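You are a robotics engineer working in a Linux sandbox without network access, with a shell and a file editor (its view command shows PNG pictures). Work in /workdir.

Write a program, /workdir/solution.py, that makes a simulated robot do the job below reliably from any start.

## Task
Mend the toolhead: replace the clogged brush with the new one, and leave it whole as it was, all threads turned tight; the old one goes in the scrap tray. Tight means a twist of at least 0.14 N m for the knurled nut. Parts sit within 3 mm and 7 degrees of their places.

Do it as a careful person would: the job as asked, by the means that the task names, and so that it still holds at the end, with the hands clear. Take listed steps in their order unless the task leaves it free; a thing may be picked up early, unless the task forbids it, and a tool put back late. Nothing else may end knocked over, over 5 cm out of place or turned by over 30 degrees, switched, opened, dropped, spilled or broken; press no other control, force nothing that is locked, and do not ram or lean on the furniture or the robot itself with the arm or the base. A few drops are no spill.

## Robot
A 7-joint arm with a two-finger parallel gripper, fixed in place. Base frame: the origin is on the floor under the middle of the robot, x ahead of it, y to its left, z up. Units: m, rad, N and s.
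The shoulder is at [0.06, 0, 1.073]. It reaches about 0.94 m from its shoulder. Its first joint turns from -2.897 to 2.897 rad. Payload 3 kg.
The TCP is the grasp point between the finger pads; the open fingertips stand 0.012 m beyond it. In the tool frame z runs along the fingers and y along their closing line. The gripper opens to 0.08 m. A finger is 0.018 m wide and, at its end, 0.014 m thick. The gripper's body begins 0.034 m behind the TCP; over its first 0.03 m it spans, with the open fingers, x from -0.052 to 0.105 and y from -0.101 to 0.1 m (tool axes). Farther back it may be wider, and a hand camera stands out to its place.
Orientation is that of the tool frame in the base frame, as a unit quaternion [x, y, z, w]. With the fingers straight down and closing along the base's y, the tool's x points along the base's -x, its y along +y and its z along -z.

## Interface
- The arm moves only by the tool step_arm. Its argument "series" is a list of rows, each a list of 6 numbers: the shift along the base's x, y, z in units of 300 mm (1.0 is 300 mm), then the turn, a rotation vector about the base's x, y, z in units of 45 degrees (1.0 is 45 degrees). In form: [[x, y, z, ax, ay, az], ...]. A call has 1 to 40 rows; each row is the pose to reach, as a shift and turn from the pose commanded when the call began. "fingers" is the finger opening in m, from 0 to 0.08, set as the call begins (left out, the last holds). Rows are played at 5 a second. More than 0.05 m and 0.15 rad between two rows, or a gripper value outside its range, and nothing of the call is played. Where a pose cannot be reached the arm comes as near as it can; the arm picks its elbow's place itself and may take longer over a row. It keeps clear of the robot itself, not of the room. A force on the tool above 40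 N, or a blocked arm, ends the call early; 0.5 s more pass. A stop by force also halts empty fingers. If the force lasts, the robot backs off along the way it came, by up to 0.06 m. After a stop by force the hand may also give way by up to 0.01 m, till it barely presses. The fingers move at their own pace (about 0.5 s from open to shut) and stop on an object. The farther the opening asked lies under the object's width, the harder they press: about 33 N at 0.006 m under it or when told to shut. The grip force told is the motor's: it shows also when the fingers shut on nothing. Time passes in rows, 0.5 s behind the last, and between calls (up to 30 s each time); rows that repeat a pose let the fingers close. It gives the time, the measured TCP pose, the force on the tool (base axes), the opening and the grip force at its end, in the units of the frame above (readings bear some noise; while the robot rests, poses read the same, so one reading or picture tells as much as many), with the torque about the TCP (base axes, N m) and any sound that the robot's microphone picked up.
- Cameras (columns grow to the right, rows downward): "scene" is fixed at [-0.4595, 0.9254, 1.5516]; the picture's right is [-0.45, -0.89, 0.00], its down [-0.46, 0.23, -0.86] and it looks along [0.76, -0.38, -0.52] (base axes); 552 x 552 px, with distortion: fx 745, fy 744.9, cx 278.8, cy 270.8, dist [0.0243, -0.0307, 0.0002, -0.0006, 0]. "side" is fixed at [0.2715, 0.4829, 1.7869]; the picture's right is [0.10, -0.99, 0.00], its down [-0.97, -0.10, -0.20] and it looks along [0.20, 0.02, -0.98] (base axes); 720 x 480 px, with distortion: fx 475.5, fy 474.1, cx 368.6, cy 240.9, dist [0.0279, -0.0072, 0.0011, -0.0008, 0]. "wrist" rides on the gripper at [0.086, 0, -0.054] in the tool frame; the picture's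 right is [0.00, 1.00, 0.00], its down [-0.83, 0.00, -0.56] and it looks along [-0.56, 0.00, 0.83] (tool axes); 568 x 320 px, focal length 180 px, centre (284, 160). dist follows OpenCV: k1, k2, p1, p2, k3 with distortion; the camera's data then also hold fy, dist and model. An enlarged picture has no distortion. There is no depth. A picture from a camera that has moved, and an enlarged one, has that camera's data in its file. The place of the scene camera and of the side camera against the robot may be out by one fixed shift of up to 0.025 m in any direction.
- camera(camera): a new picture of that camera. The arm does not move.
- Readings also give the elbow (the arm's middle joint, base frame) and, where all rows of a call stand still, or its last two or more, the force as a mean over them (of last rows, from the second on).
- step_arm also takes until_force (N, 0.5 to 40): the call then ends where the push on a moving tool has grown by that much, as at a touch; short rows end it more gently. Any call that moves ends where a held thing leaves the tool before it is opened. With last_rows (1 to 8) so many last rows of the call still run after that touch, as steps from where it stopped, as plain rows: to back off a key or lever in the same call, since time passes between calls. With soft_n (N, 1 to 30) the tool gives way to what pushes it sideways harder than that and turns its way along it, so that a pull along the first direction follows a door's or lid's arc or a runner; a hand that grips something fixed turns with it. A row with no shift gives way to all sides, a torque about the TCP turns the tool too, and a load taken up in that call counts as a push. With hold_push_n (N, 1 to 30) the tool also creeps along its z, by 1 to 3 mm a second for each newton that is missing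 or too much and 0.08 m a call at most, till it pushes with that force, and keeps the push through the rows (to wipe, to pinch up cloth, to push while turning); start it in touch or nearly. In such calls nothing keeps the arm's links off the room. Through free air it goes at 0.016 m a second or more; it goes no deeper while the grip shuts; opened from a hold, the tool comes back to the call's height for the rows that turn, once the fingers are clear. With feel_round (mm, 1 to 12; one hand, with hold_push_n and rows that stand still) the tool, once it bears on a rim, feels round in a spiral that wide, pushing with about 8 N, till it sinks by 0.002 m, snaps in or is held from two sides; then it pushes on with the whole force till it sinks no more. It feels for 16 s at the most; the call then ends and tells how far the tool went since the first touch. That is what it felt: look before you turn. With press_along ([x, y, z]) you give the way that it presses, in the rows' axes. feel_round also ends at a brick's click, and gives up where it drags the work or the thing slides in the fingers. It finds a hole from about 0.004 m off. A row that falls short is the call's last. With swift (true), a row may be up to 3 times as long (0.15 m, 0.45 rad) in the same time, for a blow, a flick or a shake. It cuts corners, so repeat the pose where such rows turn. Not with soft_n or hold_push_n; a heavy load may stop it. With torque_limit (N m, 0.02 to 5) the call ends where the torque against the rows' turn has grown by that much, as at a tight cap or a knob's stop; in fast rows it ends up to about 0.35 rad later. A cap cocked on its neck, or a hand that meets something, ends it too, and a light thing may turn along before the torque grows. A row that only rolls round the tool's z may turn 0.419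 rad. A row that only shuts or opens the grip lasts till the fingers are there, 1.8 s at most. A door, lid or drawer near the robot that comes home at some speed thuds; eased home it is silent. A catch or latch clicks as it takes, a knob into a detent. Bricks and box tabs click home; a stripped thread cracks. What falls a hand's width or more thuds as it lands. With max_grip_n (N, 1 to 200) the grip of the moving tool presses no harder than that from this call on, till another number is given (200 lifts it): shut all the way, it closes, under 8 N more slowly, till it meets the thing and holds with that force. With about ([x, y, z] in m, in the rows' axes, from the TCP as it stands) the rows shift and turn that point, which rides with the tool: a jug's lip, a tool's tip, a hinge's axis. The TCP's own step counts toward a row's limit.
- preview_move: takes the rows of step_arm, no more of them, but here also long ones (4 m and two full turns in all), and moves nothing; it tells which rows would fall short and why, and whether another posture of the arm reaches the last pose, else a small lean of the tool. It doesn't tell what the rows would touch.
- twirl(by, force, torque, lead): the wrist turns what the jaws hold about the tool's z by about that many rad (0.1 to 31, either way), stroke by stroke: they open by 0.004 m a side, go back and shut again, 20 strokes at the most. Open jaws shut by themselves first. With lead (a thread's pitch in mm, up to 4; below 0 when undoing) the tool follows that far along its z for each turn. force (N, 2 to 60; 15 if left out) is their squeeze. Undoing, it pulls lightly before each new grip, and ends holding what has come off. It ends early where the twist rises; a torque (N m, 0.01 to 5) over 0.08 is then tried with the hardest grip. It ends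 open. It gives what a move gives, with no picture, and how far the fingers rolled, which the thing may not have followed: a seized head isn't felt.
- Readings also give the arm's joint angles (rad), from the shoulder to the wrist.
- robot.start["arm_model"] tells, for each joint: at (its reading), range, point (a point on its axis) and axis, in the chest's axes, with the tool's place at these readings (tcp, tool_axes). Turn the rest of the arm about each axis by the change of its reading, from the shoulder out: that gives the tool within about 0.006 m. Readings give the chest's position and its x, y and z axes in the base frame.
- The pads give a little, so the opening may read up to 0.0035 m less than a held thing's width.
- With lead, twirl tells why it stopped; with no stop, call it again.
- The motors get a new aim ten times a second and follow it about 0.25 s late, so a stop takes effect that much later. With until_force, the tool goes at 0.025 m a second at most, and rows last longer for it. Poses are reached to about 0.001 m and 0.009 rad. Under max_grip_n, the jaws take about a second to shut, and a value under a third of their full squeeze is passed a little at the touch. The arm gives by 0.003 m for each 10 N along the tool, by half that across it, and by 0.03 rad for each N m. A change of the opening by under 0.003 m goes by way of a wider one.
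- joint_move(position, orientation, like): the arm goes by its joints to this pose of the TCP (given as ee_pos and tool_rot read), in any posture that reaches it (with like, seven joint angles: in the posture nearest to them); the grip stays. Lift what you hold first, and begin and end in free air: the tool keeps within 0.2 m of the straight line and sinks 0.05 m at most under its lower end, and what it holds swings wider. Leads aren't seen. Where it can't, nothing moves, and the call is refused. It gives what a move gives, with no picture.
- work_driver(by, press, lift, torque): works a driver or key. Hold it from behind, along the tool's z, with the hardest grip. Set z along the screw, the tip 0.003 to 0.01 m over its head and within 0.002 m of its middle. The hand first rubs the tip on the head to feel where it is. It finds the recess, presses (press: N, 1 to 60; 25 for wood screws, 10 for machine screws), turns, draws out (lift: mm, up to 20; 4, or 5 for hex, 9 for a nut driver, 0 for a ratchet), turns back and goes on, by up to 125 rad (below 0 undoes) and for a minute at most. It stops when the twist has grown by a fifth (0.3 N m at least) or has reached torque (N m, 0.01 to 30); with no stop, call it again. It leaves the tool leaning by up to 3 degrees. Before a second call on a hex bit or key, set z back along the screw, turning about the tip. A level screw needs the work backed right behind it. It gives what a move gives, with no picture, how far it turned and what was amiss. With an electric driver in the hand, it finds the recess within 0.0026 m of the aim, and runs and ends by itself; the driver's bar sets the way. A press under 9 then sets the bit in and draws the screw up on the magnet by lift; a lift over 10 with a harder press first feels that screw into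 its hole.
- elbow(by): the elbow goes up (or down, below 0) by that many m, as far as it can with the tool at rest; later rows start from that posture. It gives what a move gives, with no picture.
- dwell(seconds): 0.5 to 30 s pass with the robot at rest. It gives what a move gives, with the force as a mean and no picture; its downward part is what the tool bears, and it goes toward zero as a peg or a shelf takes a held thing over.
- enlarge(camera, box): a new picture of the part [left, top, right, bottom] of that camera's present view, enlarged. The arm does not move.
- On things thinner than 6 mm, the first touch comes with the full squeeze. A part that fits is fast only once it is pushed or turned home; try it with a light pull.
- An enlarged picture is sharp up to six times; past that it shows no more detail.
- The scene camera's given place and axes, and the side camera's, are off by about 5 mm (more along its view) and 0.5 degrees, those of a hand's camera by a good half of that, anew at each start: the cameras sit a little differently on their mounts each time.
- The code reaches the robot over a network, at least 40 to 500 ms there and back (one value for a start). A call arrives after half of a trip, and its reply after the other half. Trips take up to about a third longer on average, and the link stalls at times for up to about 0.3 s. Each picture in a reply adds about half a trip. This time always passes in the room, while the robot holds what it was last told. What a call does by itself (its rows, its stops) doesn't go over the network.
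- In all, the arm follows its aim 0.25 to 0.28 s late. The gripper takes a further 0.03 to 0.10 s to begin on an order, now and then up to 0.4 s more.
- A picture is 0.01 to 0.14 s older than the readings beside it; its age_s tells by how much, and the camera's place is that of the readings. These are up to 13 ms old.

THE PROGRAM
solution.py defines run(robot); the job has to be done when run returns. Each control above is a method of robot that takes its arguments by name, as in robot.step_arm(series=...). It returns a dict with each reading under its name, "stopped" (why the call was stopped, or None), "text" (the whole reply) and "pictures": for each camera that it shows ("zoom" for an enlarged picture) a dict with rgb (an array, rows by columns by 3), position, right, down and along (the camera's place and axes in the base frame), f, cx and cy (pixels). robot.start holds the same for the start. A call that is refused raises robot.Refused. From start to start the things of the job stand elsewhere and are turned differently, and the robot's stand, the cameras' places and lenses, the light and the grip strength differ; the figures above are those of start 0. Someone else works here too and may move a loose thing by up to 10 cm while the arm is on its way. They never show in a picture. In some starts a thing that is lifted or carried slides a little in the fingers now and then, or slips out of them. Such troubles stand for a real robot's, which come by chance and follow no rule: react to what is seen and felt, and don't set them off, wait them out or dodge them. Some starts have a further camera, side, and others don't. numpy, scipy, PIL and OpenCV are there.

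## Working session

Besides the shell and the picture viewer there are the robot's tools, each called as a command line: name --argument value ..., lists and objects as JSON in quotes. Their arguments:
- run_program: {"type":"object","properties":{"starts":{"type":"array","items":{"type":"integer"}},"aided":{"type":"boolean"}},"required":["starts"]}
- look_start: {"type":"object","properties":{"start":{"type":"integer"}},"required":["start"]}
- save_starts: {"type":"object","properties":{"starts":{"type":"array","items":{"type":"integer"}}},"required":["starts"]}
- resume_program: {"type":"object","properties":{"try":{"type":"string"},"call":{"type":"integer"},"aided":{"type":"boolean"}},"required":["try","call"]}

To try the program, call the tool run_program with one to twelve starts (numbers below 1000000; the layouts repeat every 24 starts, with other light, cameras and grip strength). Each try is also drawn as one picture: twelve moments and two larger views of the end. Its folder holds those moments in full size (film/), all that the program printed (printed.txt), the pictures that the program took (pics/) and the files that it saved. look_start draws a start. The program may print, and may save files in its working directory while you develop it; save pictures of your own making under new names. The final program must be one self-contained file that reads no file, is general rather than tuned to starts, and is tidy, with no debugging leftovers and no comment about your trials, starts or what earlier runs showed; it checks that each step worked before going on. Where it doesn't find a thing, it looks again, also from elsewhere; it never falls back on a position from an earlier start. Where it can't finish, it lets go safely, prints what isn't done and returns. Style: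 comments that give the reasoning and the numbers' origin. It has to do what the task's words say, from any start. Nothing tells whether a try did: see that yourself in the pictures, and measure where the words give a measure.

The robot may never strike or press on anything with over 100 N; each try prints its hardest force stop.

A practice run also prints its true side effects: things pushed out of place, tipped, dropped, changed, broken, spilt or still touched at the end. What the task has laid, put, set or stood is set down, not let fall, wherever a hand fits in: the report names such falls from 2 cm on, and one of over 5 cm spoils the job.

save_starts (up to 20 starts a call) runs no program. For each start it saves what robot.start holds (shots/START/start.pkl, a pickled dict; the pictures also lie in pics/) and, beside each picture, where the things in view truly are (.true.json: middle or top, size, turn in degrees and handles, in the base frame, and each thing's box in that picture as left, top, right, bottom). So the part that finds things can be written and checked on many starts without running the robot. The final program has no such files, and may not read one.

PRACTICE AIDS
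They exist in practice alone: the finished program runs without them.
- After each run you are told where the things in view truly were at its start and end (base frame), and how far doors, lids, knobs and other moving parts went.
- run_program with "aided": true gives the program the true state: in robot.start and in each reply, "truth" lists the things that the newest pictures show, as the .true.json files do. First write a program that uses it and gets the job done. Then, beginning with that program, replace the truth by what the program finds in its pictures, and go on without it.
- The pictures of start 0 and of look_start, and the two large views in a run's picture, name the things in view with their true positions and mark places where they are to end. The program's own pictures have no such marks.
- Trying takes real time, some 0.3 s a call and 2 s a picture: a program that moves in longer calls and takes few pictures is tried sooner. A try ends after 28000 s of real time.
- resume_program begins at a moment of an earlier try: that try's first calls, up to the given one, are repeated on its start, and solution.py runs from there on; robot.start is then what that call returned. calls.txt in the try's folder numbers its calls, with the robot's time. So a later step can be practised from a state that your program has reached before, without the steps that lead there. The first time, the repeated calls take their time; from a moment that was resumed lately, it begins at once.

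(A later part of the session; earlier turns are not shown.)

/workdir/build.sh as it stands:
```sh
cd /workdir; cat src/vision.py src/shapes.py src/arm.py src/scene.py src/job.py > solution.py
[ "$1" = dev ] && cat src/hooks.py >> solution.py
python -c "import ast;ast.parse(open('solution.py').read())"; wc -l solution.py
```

```bash
cd /workdir && cp -r src old/src_v2j && bash build.sh && cat src/vision.py
```

```text
2062 solution.py
"""Mends the toolhead: the clogged brush goes in the scrap tray, and the new one takes its place.

From the bottom up the toolhead is a body that stands loose in a dock, the brush, a rubber buffer and a brass
sleeve on the brush's collar, a knurled nut, and a clear cap that snaps on. The job:

    1. cap off and nut off, each stood on a bare spot of the table
    2. buffer and sleeve from the old brush onto the new one, which stands in its block
    3. old brush laid in the tray, new brush into the body
    4. nut on and tight, cap on and tried with a pull

Everything is found with the wrist camera, by fitting the outlines of simple shapes to the edges in its pictures.
The program keeps a pose for each thing, looks again before each grip and after each release, and chooses each
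step from that state. So a part that is moved or slips is searched for, and the work goes on from there.
"""
import copy
from contextlib import suppress
from dataclasses import dataclass
from functools import partial

import cv2
import numpy as np
from scipy import ndimage
from scipy.spatial.transform import Rotation as Rot

MM = 0.001
UP = np.array([0.0, 0.0, 1.0])


def heading(yaw):
    return np.array([np.cos(yaw), np.sin(yaw), 0.0])


def turn(axis, angle):
    """Rotation matrix about the x, y or z axis."""
    return Rot.from_euler(axis, angle).as_matrix()


def wrap(angle):
    return (angle + np.pi) % (2 * np.pi) - np.pi


# ---------------------------------------------------------------------------------------------
# Shapes. A shape is a list of pieces along its own z; sizes are given in mm.
# ---------------------------------------------------------------------------------------------

SQUARE = np.column_stack([np.interp(np.arange(65) / 16, range(5), c) for c in ([1, -1, -1, 1, 1], [1, 1, -1, -1, 1])])
ROUND = np.array([heading(a)[:2] for a in np.linspace(0, 2 * np.pi, 41)])
ALONG = np.linspace(0, 1, 11)[:, None]


class Piece:
    """A box (a, b: half sides) or a cone (a, b: radii at z0 and z1), its axis at (x, y).

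    'solid' pieces hide what lies behind them; 'lines' names the edges that show in pictures:
    b(ottom), t(op) and s(ides).
    """

    def __init__(self, kind, a, b, z0, z1, x=0.0, y=0.0, bore=0.0, solid=True, lines="bts"):
        self.kind, self.solid, self.lines = kind, solid, lines
        self.a, self.b, self.z0, self.z1, self.bore = a * MM, b * MM, z0 * MM, z1 * MM, bore * MM
        self.centre = np.array([x * MM, y * MM, 0.0])

    def rim(self, z, radius):
        """A closed chain of points round the piece at height z."""
        flat = SQUARE * [self.a, self.b] if self.kind == "box" else ROUND * radius
        return np.c_[flat, np.full(len(flat), z)] + self.centre

    def edges(self, eye):
        """Short segments (starts, ends) along the edges, as seen from eye in the shape's frame."""
        foot, top = self.rim(self.z0, self.a), self.rim(self.z1, self.b)
        chains = [chain for key, chain in (("b", foot), ("t", top)) if key in self.lines]
        if "s" in self.lines and self.kind == "box":
            chains += [foot[k] + ALONG * (top[k] - foot[k]) for k in range(0, 64, 16)]
        elif "s" in self.lines:
            # The outline of a cone runs where the line of sight grazes it.
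            e = eye - self.centre
            r_eye = self.a + (self.b - self.a) * (e[2] - self.z0) / (self.z1 - self.z0)
            graze = np.arccos(np.clip(r_eye / max(np.hypot(e[0], e[1]), 1e-6), -1, 1))
            for side in (graze, -graze):
                d = heading(np.arctan2(e[1], e[0]) + side)
                low, high = self.a * d + self.z0 * UP, self.b * d + self.z1 * UP
                chains.append(self.centre + low + ALONG * (high - low))
        chains = chains or [np.zeros((1, 3))]
        return np.vstack([c[:-1] for c in chains]), np.vstack([c[1:] for c in chains])

    def gaps(self, points):
        """How far each point is from the piece, taken as a box or a rod; 0 inside it."""
        p = np.abs(points - self.centre - (self.z0 + self.z1) / 2 * UP)
        across = p[:, :2] - [self.a, self.b] if self.kind == "box" else np.hypot(p[:, :1], p[:, 1:2]) - self.a
        return np.linalg.norm(np.maximum(np.c_[across, p[:, 2] - (self.z1 - self.z0) / 2], 0), axis=1)

    def hides(self, points, eye):
        """Which points lie behind this piece. It is shrunk a little, so as not to hide its own edges."""
        skin = 0.25 * MM
        p = points - self.centre
        d = eye - points
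        d = np.where(np.abs(d) < 1e-9, 1e-9, d)
        ends = (np.array([self.z0 + skin, self.z1 - skin])[:, None] - p[:, 2]) / d[:, 2]
        enter, leave = np.maximum(ends.min(0), 0), np.minimum(ends.max(0), 1)
        if self.kind == "box":
            for k, half in enumerate((self.a - skin, self.b - skin)):
                ends = (np.array([-half, half])[:, None] - p[:, k]) / d[:, k]
                enter, leave = np.maximum(enter, ends.min(0)), np.minimum(leave, ends.max(0))
            return enter < leave
        nearest = np.minimum(np.maximum(-(p * d)[:, :2].sum(1) / (d * d)[:, :2].sum(1), enter), leave)
        off_axis = [np.linalg.norm((p + d * t[:, None])[:, :2], axis=1) for t in (nearest, enter, leave)]
        radius = self.a + (self.b - self.a) * (p[:, 2] + d[:, 2] * nearest - self.z0) / (self.z1 - self.z0)
        return (enter < leave) & (off_axis[0] < radius - skin) & (np.maximum(*off_axis[1:]) > self.bore + skin)


def box(half_x, half_y, z0, z1, **more):
    return Piece("box", half_x, half_y, z0, z1, **more)


def cone(r0, r1, z0, z1, **more):
    return Piece("cone", r0, r1, z0, z1, **more)


def rod(r, z0, z1, **more):
    return Piece("cone", r, r, z0, z1, **more)


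def circle(r, z, **more):
    return Piece("cone", r, r, z - 1, z, solid=False, lines="t", **more)


def raised(shape, height):
    """The shape, that many mm up its axis."""
    pieces = [copy.copy(piece) for piece in shape]
    for piece in pieces:
        piece.z0, piece.z1 = piece.z0 + height * MM, piece.z1 + height * MM
    return pieces


def rims(shape, pose):
    """Points round the foot and the top of each piece of a shape: one array a piece."""
    return [pose.out(np.vstack([piece.rim(piece.z0, piece.a), piece.rim(piece.z1, piece.b)])) for piece in shape]


class Pose:
    """A frame: its origin p and its axes R (columns)."""

    def __init__(self, p, R=np.eye(3)):
        self.p, self.R = np.array(p, float), np.array(R, float)

    def __mul__(self, other):
        return Pose(self.p + self.R @ other.p, self.R @ other.R)

    def inverse(self):
        return Pose(-self.R.T @ self.p, self.R.T)

    def out(self, points):
        return np.asarray(points) @ self.R.T + self.p

    def into(self, points):
        return (np.asarray(points) - self.p) @ self.R

    def moved(self, shift):
        return Pose(self.p + shift, self.R)

    def turned(self, yaw, point):
        """Turned about the plumb line through that point."""
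        return Pose(point, turn("z", yaw)) * self.moved(-point)

    def varied(self, change):
        """Shifted by change[:3] and turned by the rotation vector change[3:], in its own axes."""
        return self * Pose(change[:3], cv2.Rodrigues(np.array(change[3:6], float))[0])

    @property
    def axis(self):
        return self.R[:, 2]

    @property
    def yaw(self):
        return np.arctan2(self.R[1, 0], self.R[0, 0])


def standing(x, y, z, yaw=0.0):
    return Pose([x, y, z], turn("z", yaw))


def hidden(points, eye, bodies):
    """Which points the bodies, a list of (shape, pose), hide from the eye."""
    out = np.zeros(len(points), bool)
    for shape, pose in bodies:
        p, e = pose.into(points), pose.into(eye)
        for piece in shape:
            if piece.solid:
                out |= piece.hides(p, e)
    return out


# ---------------------------------------------------------------------------------------------
# Pictures of the wrist camera
# ---------------------------------------------------------------------------------------------

# The camera's nominal place on the tool (columns: right, down, along), from the robot's data.
MOUNT = Pose([0.086, 0.0, -0.054], np.array([[0, 1, 0], [-0.8269, 0, -0.5623], [-0.5623, 0, 0.8269]]).T)
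PALM = 34 * MM      # behind the TCP


def fingers_shape(opening):
    """The fingers and the palm in the tool frame, a little oversize, to blank them out of pictures."""
    half = opening / MM / 2
    shape = [box(16, 104, -70, -33.5)]
    for side in (-1, 1):
        shape.append(box(10.5, 8.5, -12, 13, y=side * (half + 7.5)))
        shape.append(box(12, 14, -40, -8, y=side * (half + 15)))
    return shape


class View:
    """One picture with its camera. error is the mount's error (shift, rotation vector), gains the white balance."""

    def __init__(self, picture, opening, error, gains):
        axes = np.array([picture["right"], picture["down"], picture["along"]], float).T
        self.given = Pose(picture["position"], Rot.from_matrix(axes).as_matrix())
        self.tool = self.given * Pose(MOUNT.p, Rot.from_matrix(MOUNT.R).as_matrix()).inverse()
        self.camera = self.given.varied(error)
        self.hand = (fingers_shape(opening), self.tool)
        self.f = picture["f"]
        self.centre = np.array([picture["cx"], picture["cy"]]) - 0.5   # OpenCV counts from pixel middles
        self.rgb = picture["rgb"]
        self.balance(gains)
        self.size = np.array(self.rgb.shape[1::-1])
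        # Edges are judged against the picture's own brightness, which differs with the light.
        self.image = cv2.GaussianBlur(self.rgb, (0, 0), 0.7) / max(np.median(self.rgb.max(2)), 40)
        self.fields = {}

    def balance(self, gains):
        """Scales the channels, but for those that are burnt out, so that glare stays white."""
        self.rgb = np.where(self.rgb < 250, np.minimum(self.rgb * gains, 255), self.rgb).astype(np.float32)

    def project(self, points, camera=None):
        q = (camera or self.camera).into(points)
        return q[..., :2] / np.maximum(q[..., 2:], 0.01) * self.f + self.centre

    def scale(self, point):
        """Pixels per m at that point."""
        return self.f / max(self.camera.into(point)[2], 0.02)

    def inside(self, uv, margin=2):
        return ((uv > margin) & (uv < self.size - 1 - margin)).all(-1)

    def sample(self, image, uv):
        uv = uv.astype(np.float32)
        return cv2.remap(image, uv[..., 0], uv[..., 1], cv2.INTER_LINEAR, borderMode=cv2.BORDER_REPLICATE)

    def uncovered(self, bodies):
        """A picture that is 0 where the hand or these bodies are, and 1 elsewhere."""
        mask = np.ones(self.rgb.shape[:2], np.float32)
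        for shape, pose in [self.hand, *bodies]:
            for points in rims(shape, pose):
                corners = np.clip(self.project(points), -3000, 3000).round().astype(np.int32)
                cv2.fillConvexPoly(mask, cv2.convexHull(corners), 0)
        return mask

    def field(self, blur):
        """The edges, smeared by blur pixels. The doubled angle keeps their direction and drops their sign."""
        blur = 1.3 ** np.round(np.log(max(blur, 0.6)) / np.log(1.3))
        if blur not in self.fields:
            gx = cv2.Sobel(self.image, cv2.CV_32F, 1, 0) / 8
            gy = cv2.Sobel(self.image, cv2.CV_32F, 0, 1) / 8
            xx, xy, yy = (gx * gx).sum(2), (gx * gy).sum(2), (gy * gy).sum(2)
            field = np.dstack([xx - yy, 2 * xy]) / (xx + yy + EDGE ** 2)[..., None]
            self.fields[blur] = cv2.GaussianBlur(field, (0, 0), blur) * np.float32(blur)
        return self.fields[blur]

    def meet(self, uv, z):
        """Where the rays through these pixels meet the level z."""
        rays = np.c_[(np.atleast_2d(uv) - self.centre) / self.f, np.ones(len(np.atleast_2d(uv)))] @ self.camera.R.T
        return self.camera.p + rays * ((z - self.camera.p[2]) / rays[:, 2])[:, None]


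def segments(shape, pose, eye):
    """Starts and ends of all edge segments of a shape, in the base frame."""
    local = pose.into(eye)
    parts = [piece.edges(local) for piece in shape]
    return pose.out(np.vstack([p[0] for p in parts])), pose.out(np.vstack([p[1] for p in parts]))


def outline(view, shape, pose, others=()):
    """The edges that should show: (indices, points, pixels, normals in the picture, lengths in pixels)."""
    eye = view.camera.p
    starts, ends = segments(shape, pose, eye)
    points = (starts + ends) / 2
    uv = view.project(points)
    along = view.project(ends) - view.project(starts)
    length = np.linalg.norm(along, axis=1)
    seen = view.inside(uv) & (length > 0.05) & ~hidden(points, eye, [(shape, pose), view.hand, *others])
    k = np.flatnonzero(seen)
    return k, points[k], uv[k], along[k, ::-1] * [1, -1] / length[k, None], length[k]


# A step of this share of the picture's brightness per pixel counts as half an edge; grain is about 0.01.
EDGE = 0.035


def scan(view, shape, poses, shifts, grain, others=()):
    """Tries each pose with each shift, and gives the score of all: how well the outline lies on edges.

    grain is the spacing of the shifts (m); the edges are smeared that wide, so none falls between two.
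    """
    field = view.field(0.6 * grain * view.scale(poses[0].p))
    scores = np.zeros((len(poses), len(shifts)))
    for i, pose in enumerate(poses):
        _, points, _, n, length = outline(view, shape, pose, others)
        if len(points) < 10:
            continue
        uv = view.project(points[None] + shifts[:, None])
        match = (view.sample(field, uv) * np.c_[n[:, 0] ** 2 - n[:, 1] ** 2, 2 * n[:, 0] * n[:, 1]]).sum(2)
        scores[i] = (match * view.inside(uv)) @ length / length.sum()
    return scores


def nearest_edges(view, uv, normals, reach):
    """For each outline point the offset (pixels) of the best edge within reach, and its strength (0 to 1)."""
    steps = np.arange(-np.ceil(reach) - 1, np.ceil(reach) + 1.1, 0.5)
    tangents = normals[:, ::-1] * [1, -1]
    line = uv[:, None] + steps[None, :, None] * normals[:, None]
    profile = sum(view.sample(view.image, line + s * tangents[:, None]) for s in (-1.2, 0, 1.2)) / 3
    slope = np.linalg.norm(profile[:, 2:] - profile[:, :-2], axis=2)
    at, mid, before, after = steps[2:-2], slope[:, 1:-1], slope[:, :-2], slope[:, 2:]
    strength = mid ** 2 / (mid ** 2 + EDGE ** 2) * (mid >= before) * (mid > after)
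    best = (strength * mid ** 0.25 * np.exp(-(at / reach) ** 2)).argmax(1)
    k = np.arange(len(uv)), best
    vertex = 0.5 * (before[k] - after[k]) / np.minimum(before[k] - 2 * mid[k] + after[k], -1e-9)
    return at[best] + 0.5 * np.clip(vertex, -0.5, 0.5), strength[k]


def match(view, shape, pose, reach, others=()):
    """Pairs the outline with the picture's edges: (indices, edge pixels, normals, weights)."""
    k, _, uv, normals, length = outline(view, shape, pose, others)
    if len(k) == 0:
        return k, uv, normals, length
    offset, strength = nearest_edges(view, uv, normals, max(reach * view.scale(pose.p), 1.5))
    return k, uv + offset[:, None] * normals, normals, strength * length / 10


def support(views, shape, pose, others=()):
    """The share of the outline that has an edge right under it: within 0.6 mm, as the shapes are no truer."""
    found, whole = 0.0, 1e-9
    for view in views:
        _, _, uv, normals, length = outline(view, shape, pose, others)
        if len(uv):
            scale = view.scale(pose.p)
            offset, strength = nearest_edges(view, uv, normals, max(0.8 * MM * scale, 1.5))
            found += (strength * (np.abs(offset) < max(0.6 * MM * scale, 0.9))) @ length / scale
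            whole += length.sum() / scale
    # A sliver at a picture's border would fit anywhere, so half of the thing has to be in the frame to count in full.
    framed = max(view.inside(view.project(np.vstack(rims(shape, pose)))).mean() for view in views)
    return found / whole * min(2 * framed, 1)


def solve(views, pairs, model, start, prior, spread):
    """Robust least squares: the parameters that lay the outline on its paired edges.

    model(parameters) gives (shape, pose, mount error or None); spread is how far each may lie from prior.
    """
    def misses(parameters):
        shape, pose, error = model(parameters)
        out = []
        for view, (k, edges, normals, _) in zip(views, pairs):
            camera = view.camera if error is None else view.given.varied(error)
            starts, ends = segments(shape, pose, camera.p)
            out.append(((view.project((starts[k] + ends[k]) / 2, camera) - edges) * normals).sum(1))
        return np.concatenate(out)

    weights = np.concatenate([p[3] for p in pairs])
    x = np.array(start, float)
    slopes = None
    for _ in range(6):
        miss = misses(x)
        if len(miss) == 0:
            break
        if slopes is None:
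            slopes = np.column_stack([(misses(x + 0.01 * s) - miss) / 0.01 for s in np.diag(spread)])
        width = max(1.5 * np.median(np.abs(miss)), 0.7)
        w = weights / (1 + (miss / width) ** 2) ** 2
        normal = slopes.T @ (slopes * w[:, None]) + np.eye(len(x))
        x -= spread * np.linalg.solve(normal, slopes.T @ (w * miss) + (x - prior) / spread)
    return x


def refine(views, model, start, spread, others=(), reaches=(2 * MM, 1.2 * MM, 0.7 * MM, 0.5 * MM)):
    """Draws the model onto the edges, looking less far each round. Gives parameters and support."""
    x, spread = np.array(start, float), np.array(spread, float)
    for reach in reaches:
        shape, pose, error = model(x)
        if error is not None:
            for view in views:
                view.camera = view.given.varied(error)
        pairs = [match(view, shape, pose, reach, others) for view in views]
        x = solve(views, pairs, model, x, np.array(start, float), spread)
    return x, support(views, *model(x)[:2], others)


def grid(half, step):
    """Level shifts out to half, as an array of vectors."""
    line = np.arange(-round(half / step), round(half / step) + 1) * step
    return np.array([[x, y, 0.0] for x in line for y in line])
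```

```bash
cd /workdir && cat src/shapes.py
```

```text
# ---------------------------------------------------------------------------------------------
# The things of the job. Sizes in mm, as measured on the parts; z = 0 is each one's foot.
# ---------------------------------------------------------------------------------------------

# The dock's plate and pocket, and the toolhead's black cube where it leaves the pocket.
DOCK = [box(55, 36.1, 0, 3, lines="t"), box(32, 32.1, 3, 25, lines="t"), box(22.5, 22.5, 25, 54, lines="b"),
        rod(19, 54, 62, lines=""), rod(11.7, 62, 78, lines="")]
# The cap is clear, so its inner rims show too.
CAP = [rod(22, 0, 106.8, solid=False), cone(22, 19.7, 106.8, 108.8, solid=False, lines="t"),
       circle(20, 104.8), circle(19.6, 0)]
NUT = [rod(16.2, 0, 43.2, bore=6.5), circle(5.9, 43), circle(6.7, 44), circle(12.5, 0)]
# The rubber buffer and the brass sleeve are alike but for their colour.
RING = [rod(10.5, 0, 11.7, bore=5.2), circle(5.2, 0.2), circle(5.2, 11.5)]
# The brushes have the same handle and collar; on the old one dried paint thickens the ferrule and the bristles.
HANDLE = [cone(1.6, 3.5, 0, 48, lines="bs"), rod(9.4, 48, 58), rod(4.1, 58, 73, lines="s"),
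          cone(4.1, 3.5, 73, 87, lines="st")]
NEW_BRUSH = HANDLE + [rod(3.45, 87, 99, lines="st"), cone(3.4, 2.8, 99, 108.5, lines="st"),
                      cone(2.8, 3.3, 108.5, 112.5, lines="s"), cone(3.3, 2.6, 112.5, 118, lines="s"),
                      cone(2.6, 0.8, 118, 123, lines="s")]
OLD_BRUSH = HANDLE + [rod(3.7, 87, 109, lines="s"), cone(3.7, 4.2, 109, 113, lines="s"),
                      cone(4.2, 3.3, 113, 119, lines="s"), cone(3.3, 1.2, 119, 123, lines="s")]
BRUSH_LENGTH = 124 * MM
BLOCK = [box(65, 25, 0, 52)]
# The tray is 30 high, but its rim is rounded.
TRAY = [box(90, 55, 0, 28.3, solid=False, lines="t")]

# In the order in which lost things are searched for: what may carry or hide another comes first.
SHAPES = {"dock": DOCK, "block": BLOCK, "tray": TRAY, "cap": CAP, "nut": NUT, "old brush": OLD_BRUSH,
          "new brush": NEW_BRUSH, "sleeve": RING, "buffer": RING}
OBLONG = ("dock", "tray", "block")
RINGS = ["buffer", "sleeve"]      # from the bottom up
BRUSHES = ("old brush", "new brush")

# Height of each part's foot over the table in the whole toolhead.
SEAT = {"old brush": 30 * MM, "new brush": 30 * MM, "buffer": 88 * MM, "sleeve": 100 * MM, "nut": 72 * MM,
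        "cap": 54 * MM}
RING_SEATS = (58 * MM, 70 * MM)   # the feet of the two rings, along a brush
THREAD = 5.5 * MM                 # the nut's travel: 3.5 turns of 1.5 mm
BLOCK_HOLE = 35 * MM              # each of the block's two holes, from its middle
BLOCK_SEAT = 4 * MM               # the foot of a brush that stands in the block
FLOORS = {"tray": 4 * MM, "block": 52 * MM, "dock": 3 * MM}      # where a part may come to lie, over the table

# A fit counts if over half of the outline lies on edges; the rest may be lost in shadow or against a like colour.
SURE = 0.52


def top_of(shape):
    return max(piece.z1 for piece in shape)


def middle_of(shape, pose):
    return pose.out(top_of(shape) / 2 * UP)


def is_level(pose):
    """Whether a part lies, or leans far, rather than stands on either end."""
    return abs(pose.axis[2]) < 0.9


def direction_of(pose):
    """The way in which the top of a part that lies points."""
    return np.arctan2(pose.axis[1], pose.axis[0])


def flipped(shape, pose):
    """The pose with foot and top exchanged."""
    return pose * Pose(top_of(shape) * UP, turn("x", np.pi))


def lying(name, direction, prop=0.0):
    """The pose of a part on its side, its middle over the origin and its top toward that direction.

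    prop is how far its top (below 0: its foot) is raised by leaning on something, in rad.
    """
    shape = SHAPES[name]
    # A brush rests on its collar and its tip.
    R = turn("z", direction) @ turn("y", np.pi / 2 - (prop or (-0.11 if name in BRUSHES else 0.0)))
    half = top_of(shape) / 2
    return Pose(max(*(piece.a for piece in shape), half * abs(prop)) * UP - half * R[:, 2], R)


def resting(name, any_way):
    """The poses in which a thing can rest on the floor at the origin: upright only, or any way."""
    if name in OBLONG:
        return [standing(0, 0, 0, yaw) for yaw in np.radians(np.arange(0, 180, 7.5))]
    if name in BRUSHES:      # flat, or with one end on the tray's rim
        return [lying(name, d, prop) for d in np.radians(np.arange(0, 360, 5)) for prop in (0, 0.27, -0.27)]
    poses = [standing(0, 0, 0)] + [standing(0, 0, 12 * MM)] * (name == "sleeve")      # that one on the buffer
    # End for end the round parts look nearly alike; a closer look settles that later.
    return poses + [lying(name, d) for d in np.radians(np.arange(0, 180, 10)) if any_way]


def ramp(value, none, full):
    return np.clip((value - none) / (full - none), 0, 1)


def colour(rgb, name):
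    """How much each pixel has this colour (0 to 1). Ratios of channels hardly change with the light.

    As (green against red, green against blue) the table is about (0.25, -0.03), metal and the cap (0, 0),
    wood (-0.1, 0.15), the tray (-0.48, 0.05), the buffer (-0.47, 0.17), brass (-0.13, 0.4), the nut (0.4, -0.33),
    a brush's handle (-0.2, 0) and the dried paint (0.36, 0.24).
    """
    if " or " in name:
        return np.max([colour(rgb, one) for one in name.split(" or ")], axis=0)
    if name.startswith("not "):
        return 1 - colour(rgb, name[4:])
    r, g, b = np.moveaxis(rgb + 4, -1, 0)
    green, yellow = (g - r) / (g + r), (g - b) / (g + b)
    # Each test ramps from a value that rules the colour out to one that is sure.
    tests = {"table": [(green, 0.05, 0.11), (yellow, -0.2, -0.14)],
             "metal": [(np.abs(green), 0.09, 0.05), (yellow, 0.09, 0.05)],
             "pale": [(green, 0.2, 0.13), (green, -0.2, -0.1), (np.abs(yellow), 0.1, 0.06)],
             "glare": [(r, 225, 245), (g, 225, 245)],
             "wood": [(green, -0.35, -0.27), (yellow - green, 0.04, 0.12), (yellow, 0.02, 0.07)],
             "brass": [(green, -0.34, -0.26), (green, 0.2, 0.12), (yellow, 0.16, 0.24)],
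             "red": [(green, -0.15, -0.3)],
             "rubber": [(green, -0.25, -0.35), (yellow, 0.08, 0.13)],
             "blue": [(yellow, -0.1, -0.2)],
             "maroon": [(green, 0.0, -0.1), (yellow, 0.13, 0.08)],
             "paint": [(green, 0.14, 0.24), (yellow, 0.08, 0.15)]}
    return np.prod([ramp(*test) for test in tests[name]], axis=0)


def white_balance(views):
    """The gains that give the table its hue in white light. They take out a cast, which can reach 15 %."""
    pixels = np.vstack([view.rgb[colour(view.rgb, "table") == 1] for view in views]) + 4
    if len(pixels) < views[0].size.prod() / 10:      # too little to be the table
        return np.ones(3)
    # Glare makes it paler as well as brighter, so only its darkest quarter counts.
    pixels = pixels[pixels[:, 1] <= np.percentile(pixels[:, 1], 25)]
    return [0.608, 1.0, 1.036] / np.median(pixels / pixels[:, 1:2], axis=0)


def spread_over(xs, ys, zs):
    return np.array([[x, y, z] for x in xs for y in ys for z in zs], float) * MM


# Each thing's colours, and points on and beside it that show them. The dock's plate mirrors the light's tint, so it
# need only be pale; bare table 15 mm round it tells it from the leaflet's drawings.
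LOOKS = {"dock": {"pale": spread_over((-48, -38, 38, 48), (-28, 0, 28), (3,)),
                  "table": np.vstack([spread_over((-70, 70), (-25, 0, 25), (0,)),
                                      spread_over((-40, 0, 40), (-51, 51), (0,))])},
         "tray": {"red": spread_over((-75, -25, 25, 75), (-40, 0, 40), (28,))},
         # Light wood burns out to white under a strong lamp.
         "block": {"wood or glare": spread_over((-55, -18, 0, 18, 55), (-17, 17), (52,))},
         "nut": {"blue": spread_over((-8, 8), (-8, 8), (8, 22, 36))},
         "cap": {"pale": spread_over((-9, 9), (-9, 9), (15, 55, 95))},
         "buffer": {"red": spread_over((-5, 5), (-5, 5), (6,)), "not red": spread_over((0,), (-22, 22), (-8, 6, 20))},
         "sleeve": {"brass": spread_over((-5, 5), (-5, 5), (6,))},
         "old brush": {"paint": spread_over((0,), (0,), (102, 108, 114)),
                       "not table": spread_over((0,), (0,), (30, 42, 65, 78))},
         # Its ferrule shows, or else the rings that have slid over it.
         "new brush": {"maroon": spread_over((0,), (0,), (30, 42, 53)),
                       "metal or brass or rubber": spread_over((0,), (0,), (92, 103)),
                       "not maroon": spread_over((0,), (-11, 11), (15, 35))}}


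def search(views, name, poses, spots, grain=4 * MM, others=()):
    """Looks for a thing in any of the poses, moved to any of the spots.

    Gives the pose of each separate find, the best first.
    """
    shape = SHAPES[name]
    masks = [view.uncovered([]) for view in views]
    paints = {tint: [colour(view.rgb, tint) * mask for view, mask in zip(views, masks)] for tint in LOOKS[name]}
    plain = np.array([~hidden(spots + middle_of(shape, poses[0]), view.camera.p, others) for view in views])

    def shares(images, pose, marks, k):
        """For each picture and each of the spots k, the images' mean over the marks."""
        points = spots[k, None] + pose.out(marks)
        return plain[:, k] * [(view.sample(image, uv) * view.inside(uv)).mean(-1)
                              for view, image in zip(views, images) for uv in [view.project(points)]]

    finds = []
    for pose in poses:
        k, worst = np.arange(len(spots)), np.ones(len(spots))
        for tint, marks in LOOKS[name].items():
            if len(k):
                # What is not wholly in one picture at least counts for less: a corner tells too little.
                seen = shares(masks, pose, marks, k)
                worst = np.minimum(worst, shares(paints[tint], pose, marks, k).sum(0) / np.maximum(seen.sum(0), 1.3))
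                k, seen, worst = k[worst > 0.45], seen[:, worst > 0.45], worst[worst > 0.45]
        # The outline depends on the line of sight, so it is made anew for each 6 cm tile.
        tiles = np.floor(spots[k, :2] / 0.06) @ [1, 1000]
        for tile in (tiles == number for number in np.unique(tiles)):
            near = spots[k[tile]]
            centre = near.mean(0)
            edges = np.vstack([scan(view, shape, [pose.moved(centre)], near - centre, grain, others) for view in views])
            # A find in several pictures counts for more than a find in one.
            score = worst[tile] * (edges * seen[:, tile]).sum(0) / (seen[:, tile].sum(0) + 0.5)
            finds.append((score.max(), pose.moved(near[score.argmax()])))
    separate = []
    for score, pose in sorted(finds, key=lambda find: -find[0]):
        # A small or half hidden thing shows half of its colours and half of its edges, which scores a quarter.
        middle = middle_of(shape, pose)
        if score > 0.2 and all(np.linalg.norm(middle - middle_of(shape, other)) > 0.03 for other in separate):
            separate.append(pose)
    return separate


def fit_resting(views, shape, pose, within, others=(), loose=False):
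    """The exact pose of a thing that rests within that distance of pose. Gives that and the support.

    Its height and lean are taken as known, unless loose; then it takes pictures from two sides.
    """
    middle = middle_of(shape, pose)

    def placed(x):
        R = cv2.Rodrigues(np.array(x[3:], float))[0]
        return Pose(middle + x[:3] + R @ (pose.p - middle), R @ pose.R)

    grain = max(within / 8, 0.7 * MM)
    shifts = np.vstack([grid(within, grain) + z * UP for z in (np.arange(-6, 6.1, 2) * MM if loose else [0])])
    # A step of turn moves the thing's ends by about 1.5 mm.
    step = max(1.5 * MM / np.linalg.norm(np.vstack(rims(shape, pose)) - middle, axis=1).max(), 0.02)
    turnable = shape[0].kind == "box" or is_level(pose)
    yaws = step * np.arange(-5, 6) if turnable else [0]
    poses = [placed([0, 0, 0, 0, 0, yaw]) for yaw in yaws]
    scores = sum(scan(view, shape, poses, shifts, grain, others) for view in views)
    i, j = np.unravel_index(scores.argmax(), scores.shape)
    rise, lean = (3 * MM, 0.08) if loose else (0.05 * MM, 1e-6)
    x, fit = refine(views, lambda x: (shape, placed(x), None), [*shifts[j], 0, 0, yaws[i]],
                    [3 * MM, 3 * MM, rise, lean, lean, 0.05 if turnable else 1e-6], others)
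    return placed(x), fit


def ring_colour(views, name, pose, others):
    """The share of a ring's face and side, as far as they show, that has its colour."""
    ring = RING[0]
    points = pose.out(np.vstack([ring.rim(z * MM, r * MM) for z, r in ((0, 8), (4, 10.5), (8, 10.5), (11.7, 8))]))
    shares = []
    for view in views:
        shown = points[~hidden(points, view.camera.p, [(RING, pose), view.hand, *others])]
        if len(shown):
            shares.append(view.sample(colour(view.rgb, next(iter(LOOKS[name]))), view.project(shown)[None]).ravel())
    # Seen from straight above, the lower ring does not show at all.
    return np.concatenate(shares).mean() if sum(map(len, shares)) > 15 else 1.0


def paleness(views, pose, others):
    """How much more the cap's colour shows within its outline than 2 to 8 mm round it (0 to 1)."""
    contrasts = []
    for view in views:
        shown, pale = view.uncovered(others), colour(view.rgb, "pale")
        inside = shown * (1 - view.uncovered([(CAP, pose)]))
        away = ndimage.distance_transform_edt(inside == 0) / view.scale(pose.p)
        around = shown * (away > 2 * MM) * (away < 8 * MM)
        contrasts.append((pale * inside).sum() / (inside.sum() + 1) - (pale * around).sum() / (around.sum() + 1))
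    return max(np.mean(contrasts), 0)


def fit_held(view, shape, held):
    """How a part lies in the fingers, given how it last lay (tool frame). Gives that and the support.

    The pads fix it across their closing line; it can only slide along them and swing between them.
    """
    def placed(x):
        return Pose(x[:3], cv2.Rodrigues(np.array([x[4], x[3], 0.0]))[0]) * held

    steps = np.arange(-12, 12.1) * MM
    shifts = np.array([[x, 0, z] for x in steps for z in steps])
    swings = np.arange(-0.4, 0.41, 0.025)
    scores = scan(view, shape, [view.tool * placed([0, 0, 0, s, 0]) for s in swings], shifts @ view.tool.R.T, MM)
    # Of two like fits the nearer one is likelier.
    scores *= 1 - 0.7 * np.abs(swings)[:, None] - 8 * np.linalg.norm(shifts, axis=1)
    i, j = np.unravel_index(scores.argmax(), scores.shape)
    stayed, slid = (refine([view], lambda x: (shape, view.tool * placed(x), None), start,
                           [MM, 0.7 * MM, MM, 0.02, 0.007], reaches=(1.6 * MM, 1.2 * MM, 0.8 * MM, 0.5 * MM))
                    for start in (np.zeros(5), [*shifts[j], swings[i], 0]))
    # From one side a slide with a swing can look like neither, so it has to explain clearly more of the outline.
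    x, fit = slid if 1 - slid[1] < 0.72 * (1 - stayed[1]) else stayed
    return placed(x), fit


def calibrate(views, dock):
    """The dock's pose and the wrist camera's mount error, from views of the dock from all round.

    A mount error turns with the hand and the dock does not, so the two can be told apart.
    """
    shape = DOCK + raised([rod(22.5, 0, 109, lines="")], SEAT["cap"] / MM)

    def alone(view, rise):
        pose, _ = fit_resting([view], shape, dock.moved(rise * UP), 20 * MM)
        return refine([view], lambda x: (shape, standing(*x), None), [*pose.p, pose.yaw], [5 * MM] * 3 + [0.05])

    def model(x):
        return shape, standing(*x[:4]), x[4:]

    # The height that the wide pictures gave can be centimetres off, and one fit draws in from about 1 cm.
    rises = np.arange(-3, 4) * 0.012
    fits = [max((alone(view, rise) for rise in rises), key=lambda found: found[1]) for view in views]
    good = {view: x for view, (x, fit) in zip(views, fits) if fit > 0.7}
    if len(good) < 4:
        return dock, np.zeros(6), 0.0
    pairs = [match(view, shape, standing(*x), MM) for view, x in good.items()]
    # The camera sits about 3 mm and 0.3 degrees off its given place.
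    start = np.r_[np.median(list(good.values()), axis=0), np.zeros(6)]
    spread = np.r_[[0.02] * 3, 0.1, [4 * MM] * 3, [0.007] * 3]
    x, fit = refine(good, model, solve(good, pairs, model, start, start, spread), spread)
    return standing(*x[:4]), x[4:], fit


class Table:
    """A map of the table from wide pictures: its height, where it is bare, and where something tall stands."""

    CELL = 5 * MM

    def __init__(self, views, shoulder):
        self.views, self.foot = views, shoulder[:2]
        line = np.arange(-1.2, 1.2, self.CELL)
        self.corner = self.foot - 1.2
        self.xy = np.dstack(np.meshgrid(line, line, indexing="ij")) + self.foot
        # Only at the table's true height do the pictures, laid flat, agree on where it shows.
        levels = np.arange(shoulder[2] - 0.5, shoulder[2] - 0.2, 0.01)
        self.z = max(levels, key=self.agreement)
        self.update([])

    def laid_flat(self, z, bodies=(), step=1):
        """For each picture and cell: whether the cell is in plain view, and whether it shows bare table."""
        xy = self.xy[::step, ::step]
        points = np.dstack([xy, np.full(xy.shape[:2], z)])
        seen, bare = [], []
        for view in self.views:
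            uv = view.project(points)
            clear = cv2.erode(view.uncovered(bodies), np.ones((5, 5)))
            seen.append(view.inside(uv) & (view.camera.into(points)[..., 2] > 0.05) & (view.sample(clear, uv) > 0.5))
            bare.append(seen[-1] & (view.sample(colour(view.rgb, "table"), uv) > 0.5))
        return np.array(seen), np.array(bare)

    def agreement(self, z):
        seen, bare = self.laid_flat(z, step=2)
        shared = (seen.sum(0) > 1) & bare.any(0)
        return (bare.sum(0) == seen.sum(0))[shared].sum() / (shared.sum() + 100)

    def update(self, bodies):
        """Redraws the map, given the things that are known."""
        def hull(cells):
            corners = cv2.convexHull(np.array(cells, np.int32)[:, ::-1])
            return cv2.fillConvexPoly(np.zeros(self.xy.shape[:2], np.uint8), corners, 1) > 0

        in_frame, bare = self.laid_flat(self.z)
        seen = self.laid_flat(self.z, bodies)[0]
        covered = ndimage.binary_dilation((in_frame & ~bare).any(0), iterations=2)
        # Closing bridges flecks of paint on the table; opening cuts off bluish print on other things.
        bare = ndimage.binary_opening(ndimage.binary_closing(bare.any(0), iterations=1), iterations=3)
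        labels, count = ndimage.label(bare)
        if count == 0:
            raise Trouble("the table is not in view")
        self.bare = labels == np.bincount(labels[bare]).argmax()
        cells = np.argwhere(self.bare)
        self.top = hull(cells)
        # A thing may be wherever one picture at least shows no table, up to 8 cm from where it is bare.
        self.islands = covered & self.top & ndimage.binary_dilation(self.bare, iterations=16)
        # Between the robot and the table is free air. All else that is not explained counts as tall.
        air = hull([*cells, (self.foot - self.corner) / self.CELL]) & ~self.top
        explained = self.bare | ndimage.binary_dilation(air, iterations=4) | (in_frame.any(0) & ~seen.any(0))
        tall = ndimage.binary_opening(~explained, iterations=3)
        distance = ndimage.distance_transform_edt
        self.to_tall = (distance(~tall) - distance(tall)) * self.CELL
        self.to_clutter = distance(self.bare) * self.CELL
        self.to_edge = distance(self.top) * self.CELL

    def at(self, layer, points):
        cells = np.round((np.asarray(points)[..., :2] - self.corner) / self.CELL).astype(int).clip(0, len(layer) - 1)
        return layer[cells[..., 0], cells[..., 1]]

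    def spots(self, where):
        return np.c_[self.xy[where], np.full(where.sum(), self.z)]
```

```bash
cd /workdir && cat src/arm.py
```

```text
# ---------------------------------------------------------------------------------------------
# The arm. A stance is [x, y, z, yaw, tilt]: the TCP, the way the wrist camera looks, and how far
# the hand leans that way (camera on top). The fingers' closing line always stays level.
# ---------------------------------------------------------------------------------------------

class Trouble(Exception):
    """A step did not come out as it should."""


class Slipped(Trouble):
    """A part has left the fingers."""


class Blocked(Trouble):
    """Something was in the hand's or the arm's way."""


class Hopeless(Exception):
    """The job cannot be finished."""


FINGERS_DOWN = np.diag([-1.0, 1.0, -1.0])

# The hand in the tool frame fills only a cross of its given envelope: its body, the camera, a box opposite that,
# and farther back a guide handle and the flange.
HAND = [box(20, 102, -95, -34), box(47, 15, -75, -42, x=66), box(16, 18, -80, -45, x=-36),
        box(22, 22, -150, -115, x=-62, y=-62), rod(60, -270, -100)]
# The wrist is about a ball of 80 mm radius.
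WRIST = [rod(76, -30, 40), rod(60, -55, -30), rod(35, -75, -55)]


def stance(point, yaw, tilt):
    return np.r_[point, yaw, tilt]


def tool_at(s):
    return Pose(s[:3], turn("z", s[3]) @ turn("y", s[4]) @ FINGERS_DOWN)


def at_height(s, z):
    return np.r_[s[:2], z, s[3:]]


class Arm:
    # From the arm model: the wrist's centre lies 0.207 m behind the TCP and 0.088 m toward the shoulder,
    # and upper arm and forearm span 0.72 m. The last joint leaves this range of yaw about the arm's bearing.
    WRIST_BACK, WRIST_ASIDE, UPPER_ARM, FOREARM = 0.207, 0.088, 0.327, 0.393
    YAWS = np.radians(np.arange(-95, 186, 10))

    def __init__(self, robot):
        self.robot = robot
        self.shoulder = np.add(robot.start["chest position"], robot.start["arm_model"]["point"][0])
        self.error = np.zeros(6)      # of the wrist camera's mount
        self.gains = np.ones(3)       # its white balance
        self.gripped = None           # the width of what is carried
        self.read(robot.start)

    def read(self, reply):
        self.pose = Pose(reply["ee_pos"], Rot.from_quat(reply["tool_rot"]).as_matrix())
        self.opening = reply["grip_width"]
        closing, along = self.pose.R[:, 1], self.pose.R[:, 2]
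        # The last joint tells which of the yaws, a full turn apart, the wrist is wound to.
        wound = self.bearing(self.pose.p) - reply["joint angles"][6]
        yaw = wound + wrap(np.arctan2(-closing[0], closing[1]) - wound)
        self.stance = stance(self.pose.p, yaw, np.arctan2(-along @ heading(yaw), -along[2]))

    def call(self, control, **arguments):
        """Uses one of the robot's controls and takes in its readings."""
        try:
            reply = getattr(self.robot, control)(**arguments)
        except self.robot.Refused as refusal:
            raise Trouble(f"the robot refused: {refusal}") from refusal
        if "joint angles" in reply:
            self.read(reply)
        if self.gripped and ("left the tool" in (reply.get("stopped") or "") or self.empty()):
            raise Slipped("a part slipped from the fingers")
        return reply

    def empty(self):
        """Whether the fingers have shut further than what they carried would let them."""
        return self.opening < self.gripped - 3.5 * MM

    def bearing(self, point):
        return np.arctan2(point[1] - self.shoulder[1], point[0] - self.shoulder[0])

    def wrist(self, s):
        along = tool_at(s).axis
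        out = s[:3] - self.WRIST_BACK * along - self.shoulder
        aside = out - along * (out @ along)
        return self.shoulder + out - self.WRIST_ASIDE * aside / np.linalg.norm(aside)

    def bodies(self, s, opening=0.07):
        """The hand with the room between its fingers, the wrist, and the forearm's end, which rises from that."""
        wrist, half = self.wrist(s), opening / MM / 2
        forearm = wrist - 0.08 * heading(self.bearing(wrist)) + 0.04 * UP
        fingers = [box(9, half + 14, -12, 12), box(9, half + 28, -34, -12)]
        return [(HAND + fingers, tool_at(s)), (WRIST, Pose(wrist)), (WRIST, Pose(forearm))]

    def hull(self, s):
        return np.vstack([points for body in self.bodies(s) for points in rims(*body)])

    def slack(self, s):
        """How much farther the arm could stretch at this stance."""
        return self.UPPER_ARM + self.FOREARM - 5 * MM - np.linalg.norm(self.wrist(s) - self.shoulder)

    def ease(self, s):
        """The slack, or less near the wrist's stop: it bends back by 0.58 rad, and more if it can roll aside."""
        wrist, along = self.wrist(s), tool_at(s).axis
        out, span = heading(self.bearing(wrist)), np.linalg.norm(wrist - self.shoulder)
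        cosine = (span ** 2 + self.FOREARM ** 2 - self.UPPER_ARM ** 2) / (2 * span * self.FOREARM)
        # The forearm's axis dips 0.21 rad more than the line from the elbow to the wrist.
        dip = np.arccos(np.clip(cosine, -1, 1)) - np.arcsin((wrist - self.shoulder)[2] / span) + 0.21
        bend = np.arctan2(-along[2], along @ out) - dip
        return min(self.slack(s), self.WRIST_BACK * (bend + 0.58 + 0.4 * abs(along @ np.cross(UP, out))))

    def play(self, rows, **options):
        """Plays rows of (shift, rotation vector) in m and rad. Tells whether it ended at a touch."""
        series = (np.array(rows, float) / ([0.3] * 3 + [np.pi / 4] * 3)).tolist()
        reply = self.call("step_arm", series=series, **options)
        stopped = reply["stopped"] or ""
        if any(key.startswith("out of reach") for key in reply):
            raise Trouble("a pose is out of reach")
        if stopped and ("until_force" not in options or "blocked" in stopped):
            raise Blocked(stopped)
        return bool(stopped)

    def way_to(self, s):
        """The row that leads from the measured pose to this stance."""
        return np.r_[s[:3] - self.pose.p, Rot.from_matrix(tool_at(s).R @ self.pose.R.T).as_rotvec()]

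    def move(self, goal, pace=0.03):
        """Goes straight to a stance, easing in and out, at pace m a row or less."""
        start = self.stance
        # A row's turn is a rotation vector from the call's start, so one call turns 2.4 rad at most.
        legs = int(np.hypot(*(goal - start)[3:]) // 2.4) + 1
        for leg in range(1, legs + 1):
            here, there = self.stance, start + (goal - start) * leg / legs
            need = max(np.linalg.norm((there - here)[:3]) / pace, np.hypot(*(there - here)[3:]) / 0.14)
            n = min(int(1.6 * need) + 1, 40)
            self.play([self.way_to(here + (there - here) * (1 - np.cos(np.pi * k / n)) / 2) for k in range(1, n + 1)])

    def settle(self, goal):
        """Goes to a stance and takes out the last millimetre. The joints stick, so full corrections overshoot."""
        if np.linalg.norm(goal[:3] - self.pose.p) > 4 * MM or np.abs(goal - self.stance)[3:].max() > 0.02:
            self.move(goal, pace=0.015)
        for _ in range(3):
            way = self.way_to(goal)
            if np.linalg.norm(way[:3]) < 0.7 * MM and np.linalg.norm(way[3:]) < 0.009:
                break
            self.play([0.7 * way])

    def slide(self, goal, force=3.0, stride=8 * MM):
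        """Goes up or down the plumb line through goal, in strides that each steer back onto the line.

        Tells whether it met something on the way. A stop counts only if the next stride gets no farther.
        """
        met = None
        while abs(goal[2] - self.pose.p[2]) > 0.7 * MM:
            rest = goal[2] - self.pose.p[2]
            way = 0.5 * self.way_to(goal)
            way[2] = rest / np.ceil(abs(rest) / stride)
            n = int(abs(way[2]) / 0.02) + 1
            if self.play([way * k / n for k in range(1, n + 1)], until_force=force):
                if met is not None and abs(self.pose.p[2] - met) < 1.2 * MM:
                    return True
                met = self.pose.p[2]
            elif abs(rest) <= stride:
                break
        return False

    def fingers(self, opening):
        self.gripped = None
        self.play([np.zeros(6)] * 2, fingers=opening)

    def load(self):
        """The size of the force on the tool, as a mean over a second and a half."""
        reply = self.call("dwell", seconds=1.5)
        return np.linalg.norm(reply.get("mean force", reply["ft_force"]))

    def view(self, points=None):
        """A picture from the wrist camera: the whole frame, or enlarged to hold these points."""
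        if points is None:
            picture = self.call("camera", camera="wrist")["pictures"]["wrist"]
        else:
            picture = self.call("enlarge", camera="wrist", box=self.frame(points))["pictures"]["zoom"]
        return View(picture, self.opening, self.error, self.gains)

    def frame(self, points):
        """The part of the wrist camera's picture that holds these points."""
        q = (self.pose * MOUNT).varied(self.error).into(points)
        size = np.array([568, 320])
        uv = np.clip(180 * q[:, :2] / np.maximum(q[:, 2:], 0.01) + size / 2, 0, size)
        # Past six times an enlarged picture shows no more.
        half = size / 2 * np.clip(((np.ptp(uv, axis=0) + 16) / size).max(), 1 / 6, 1)
        middle = np.clip((uv.min(0) + uv.max(0)) / 2, half, size - half)
        return [int(round(v)) for v in (*(middle - half), *(middle + half))]
```

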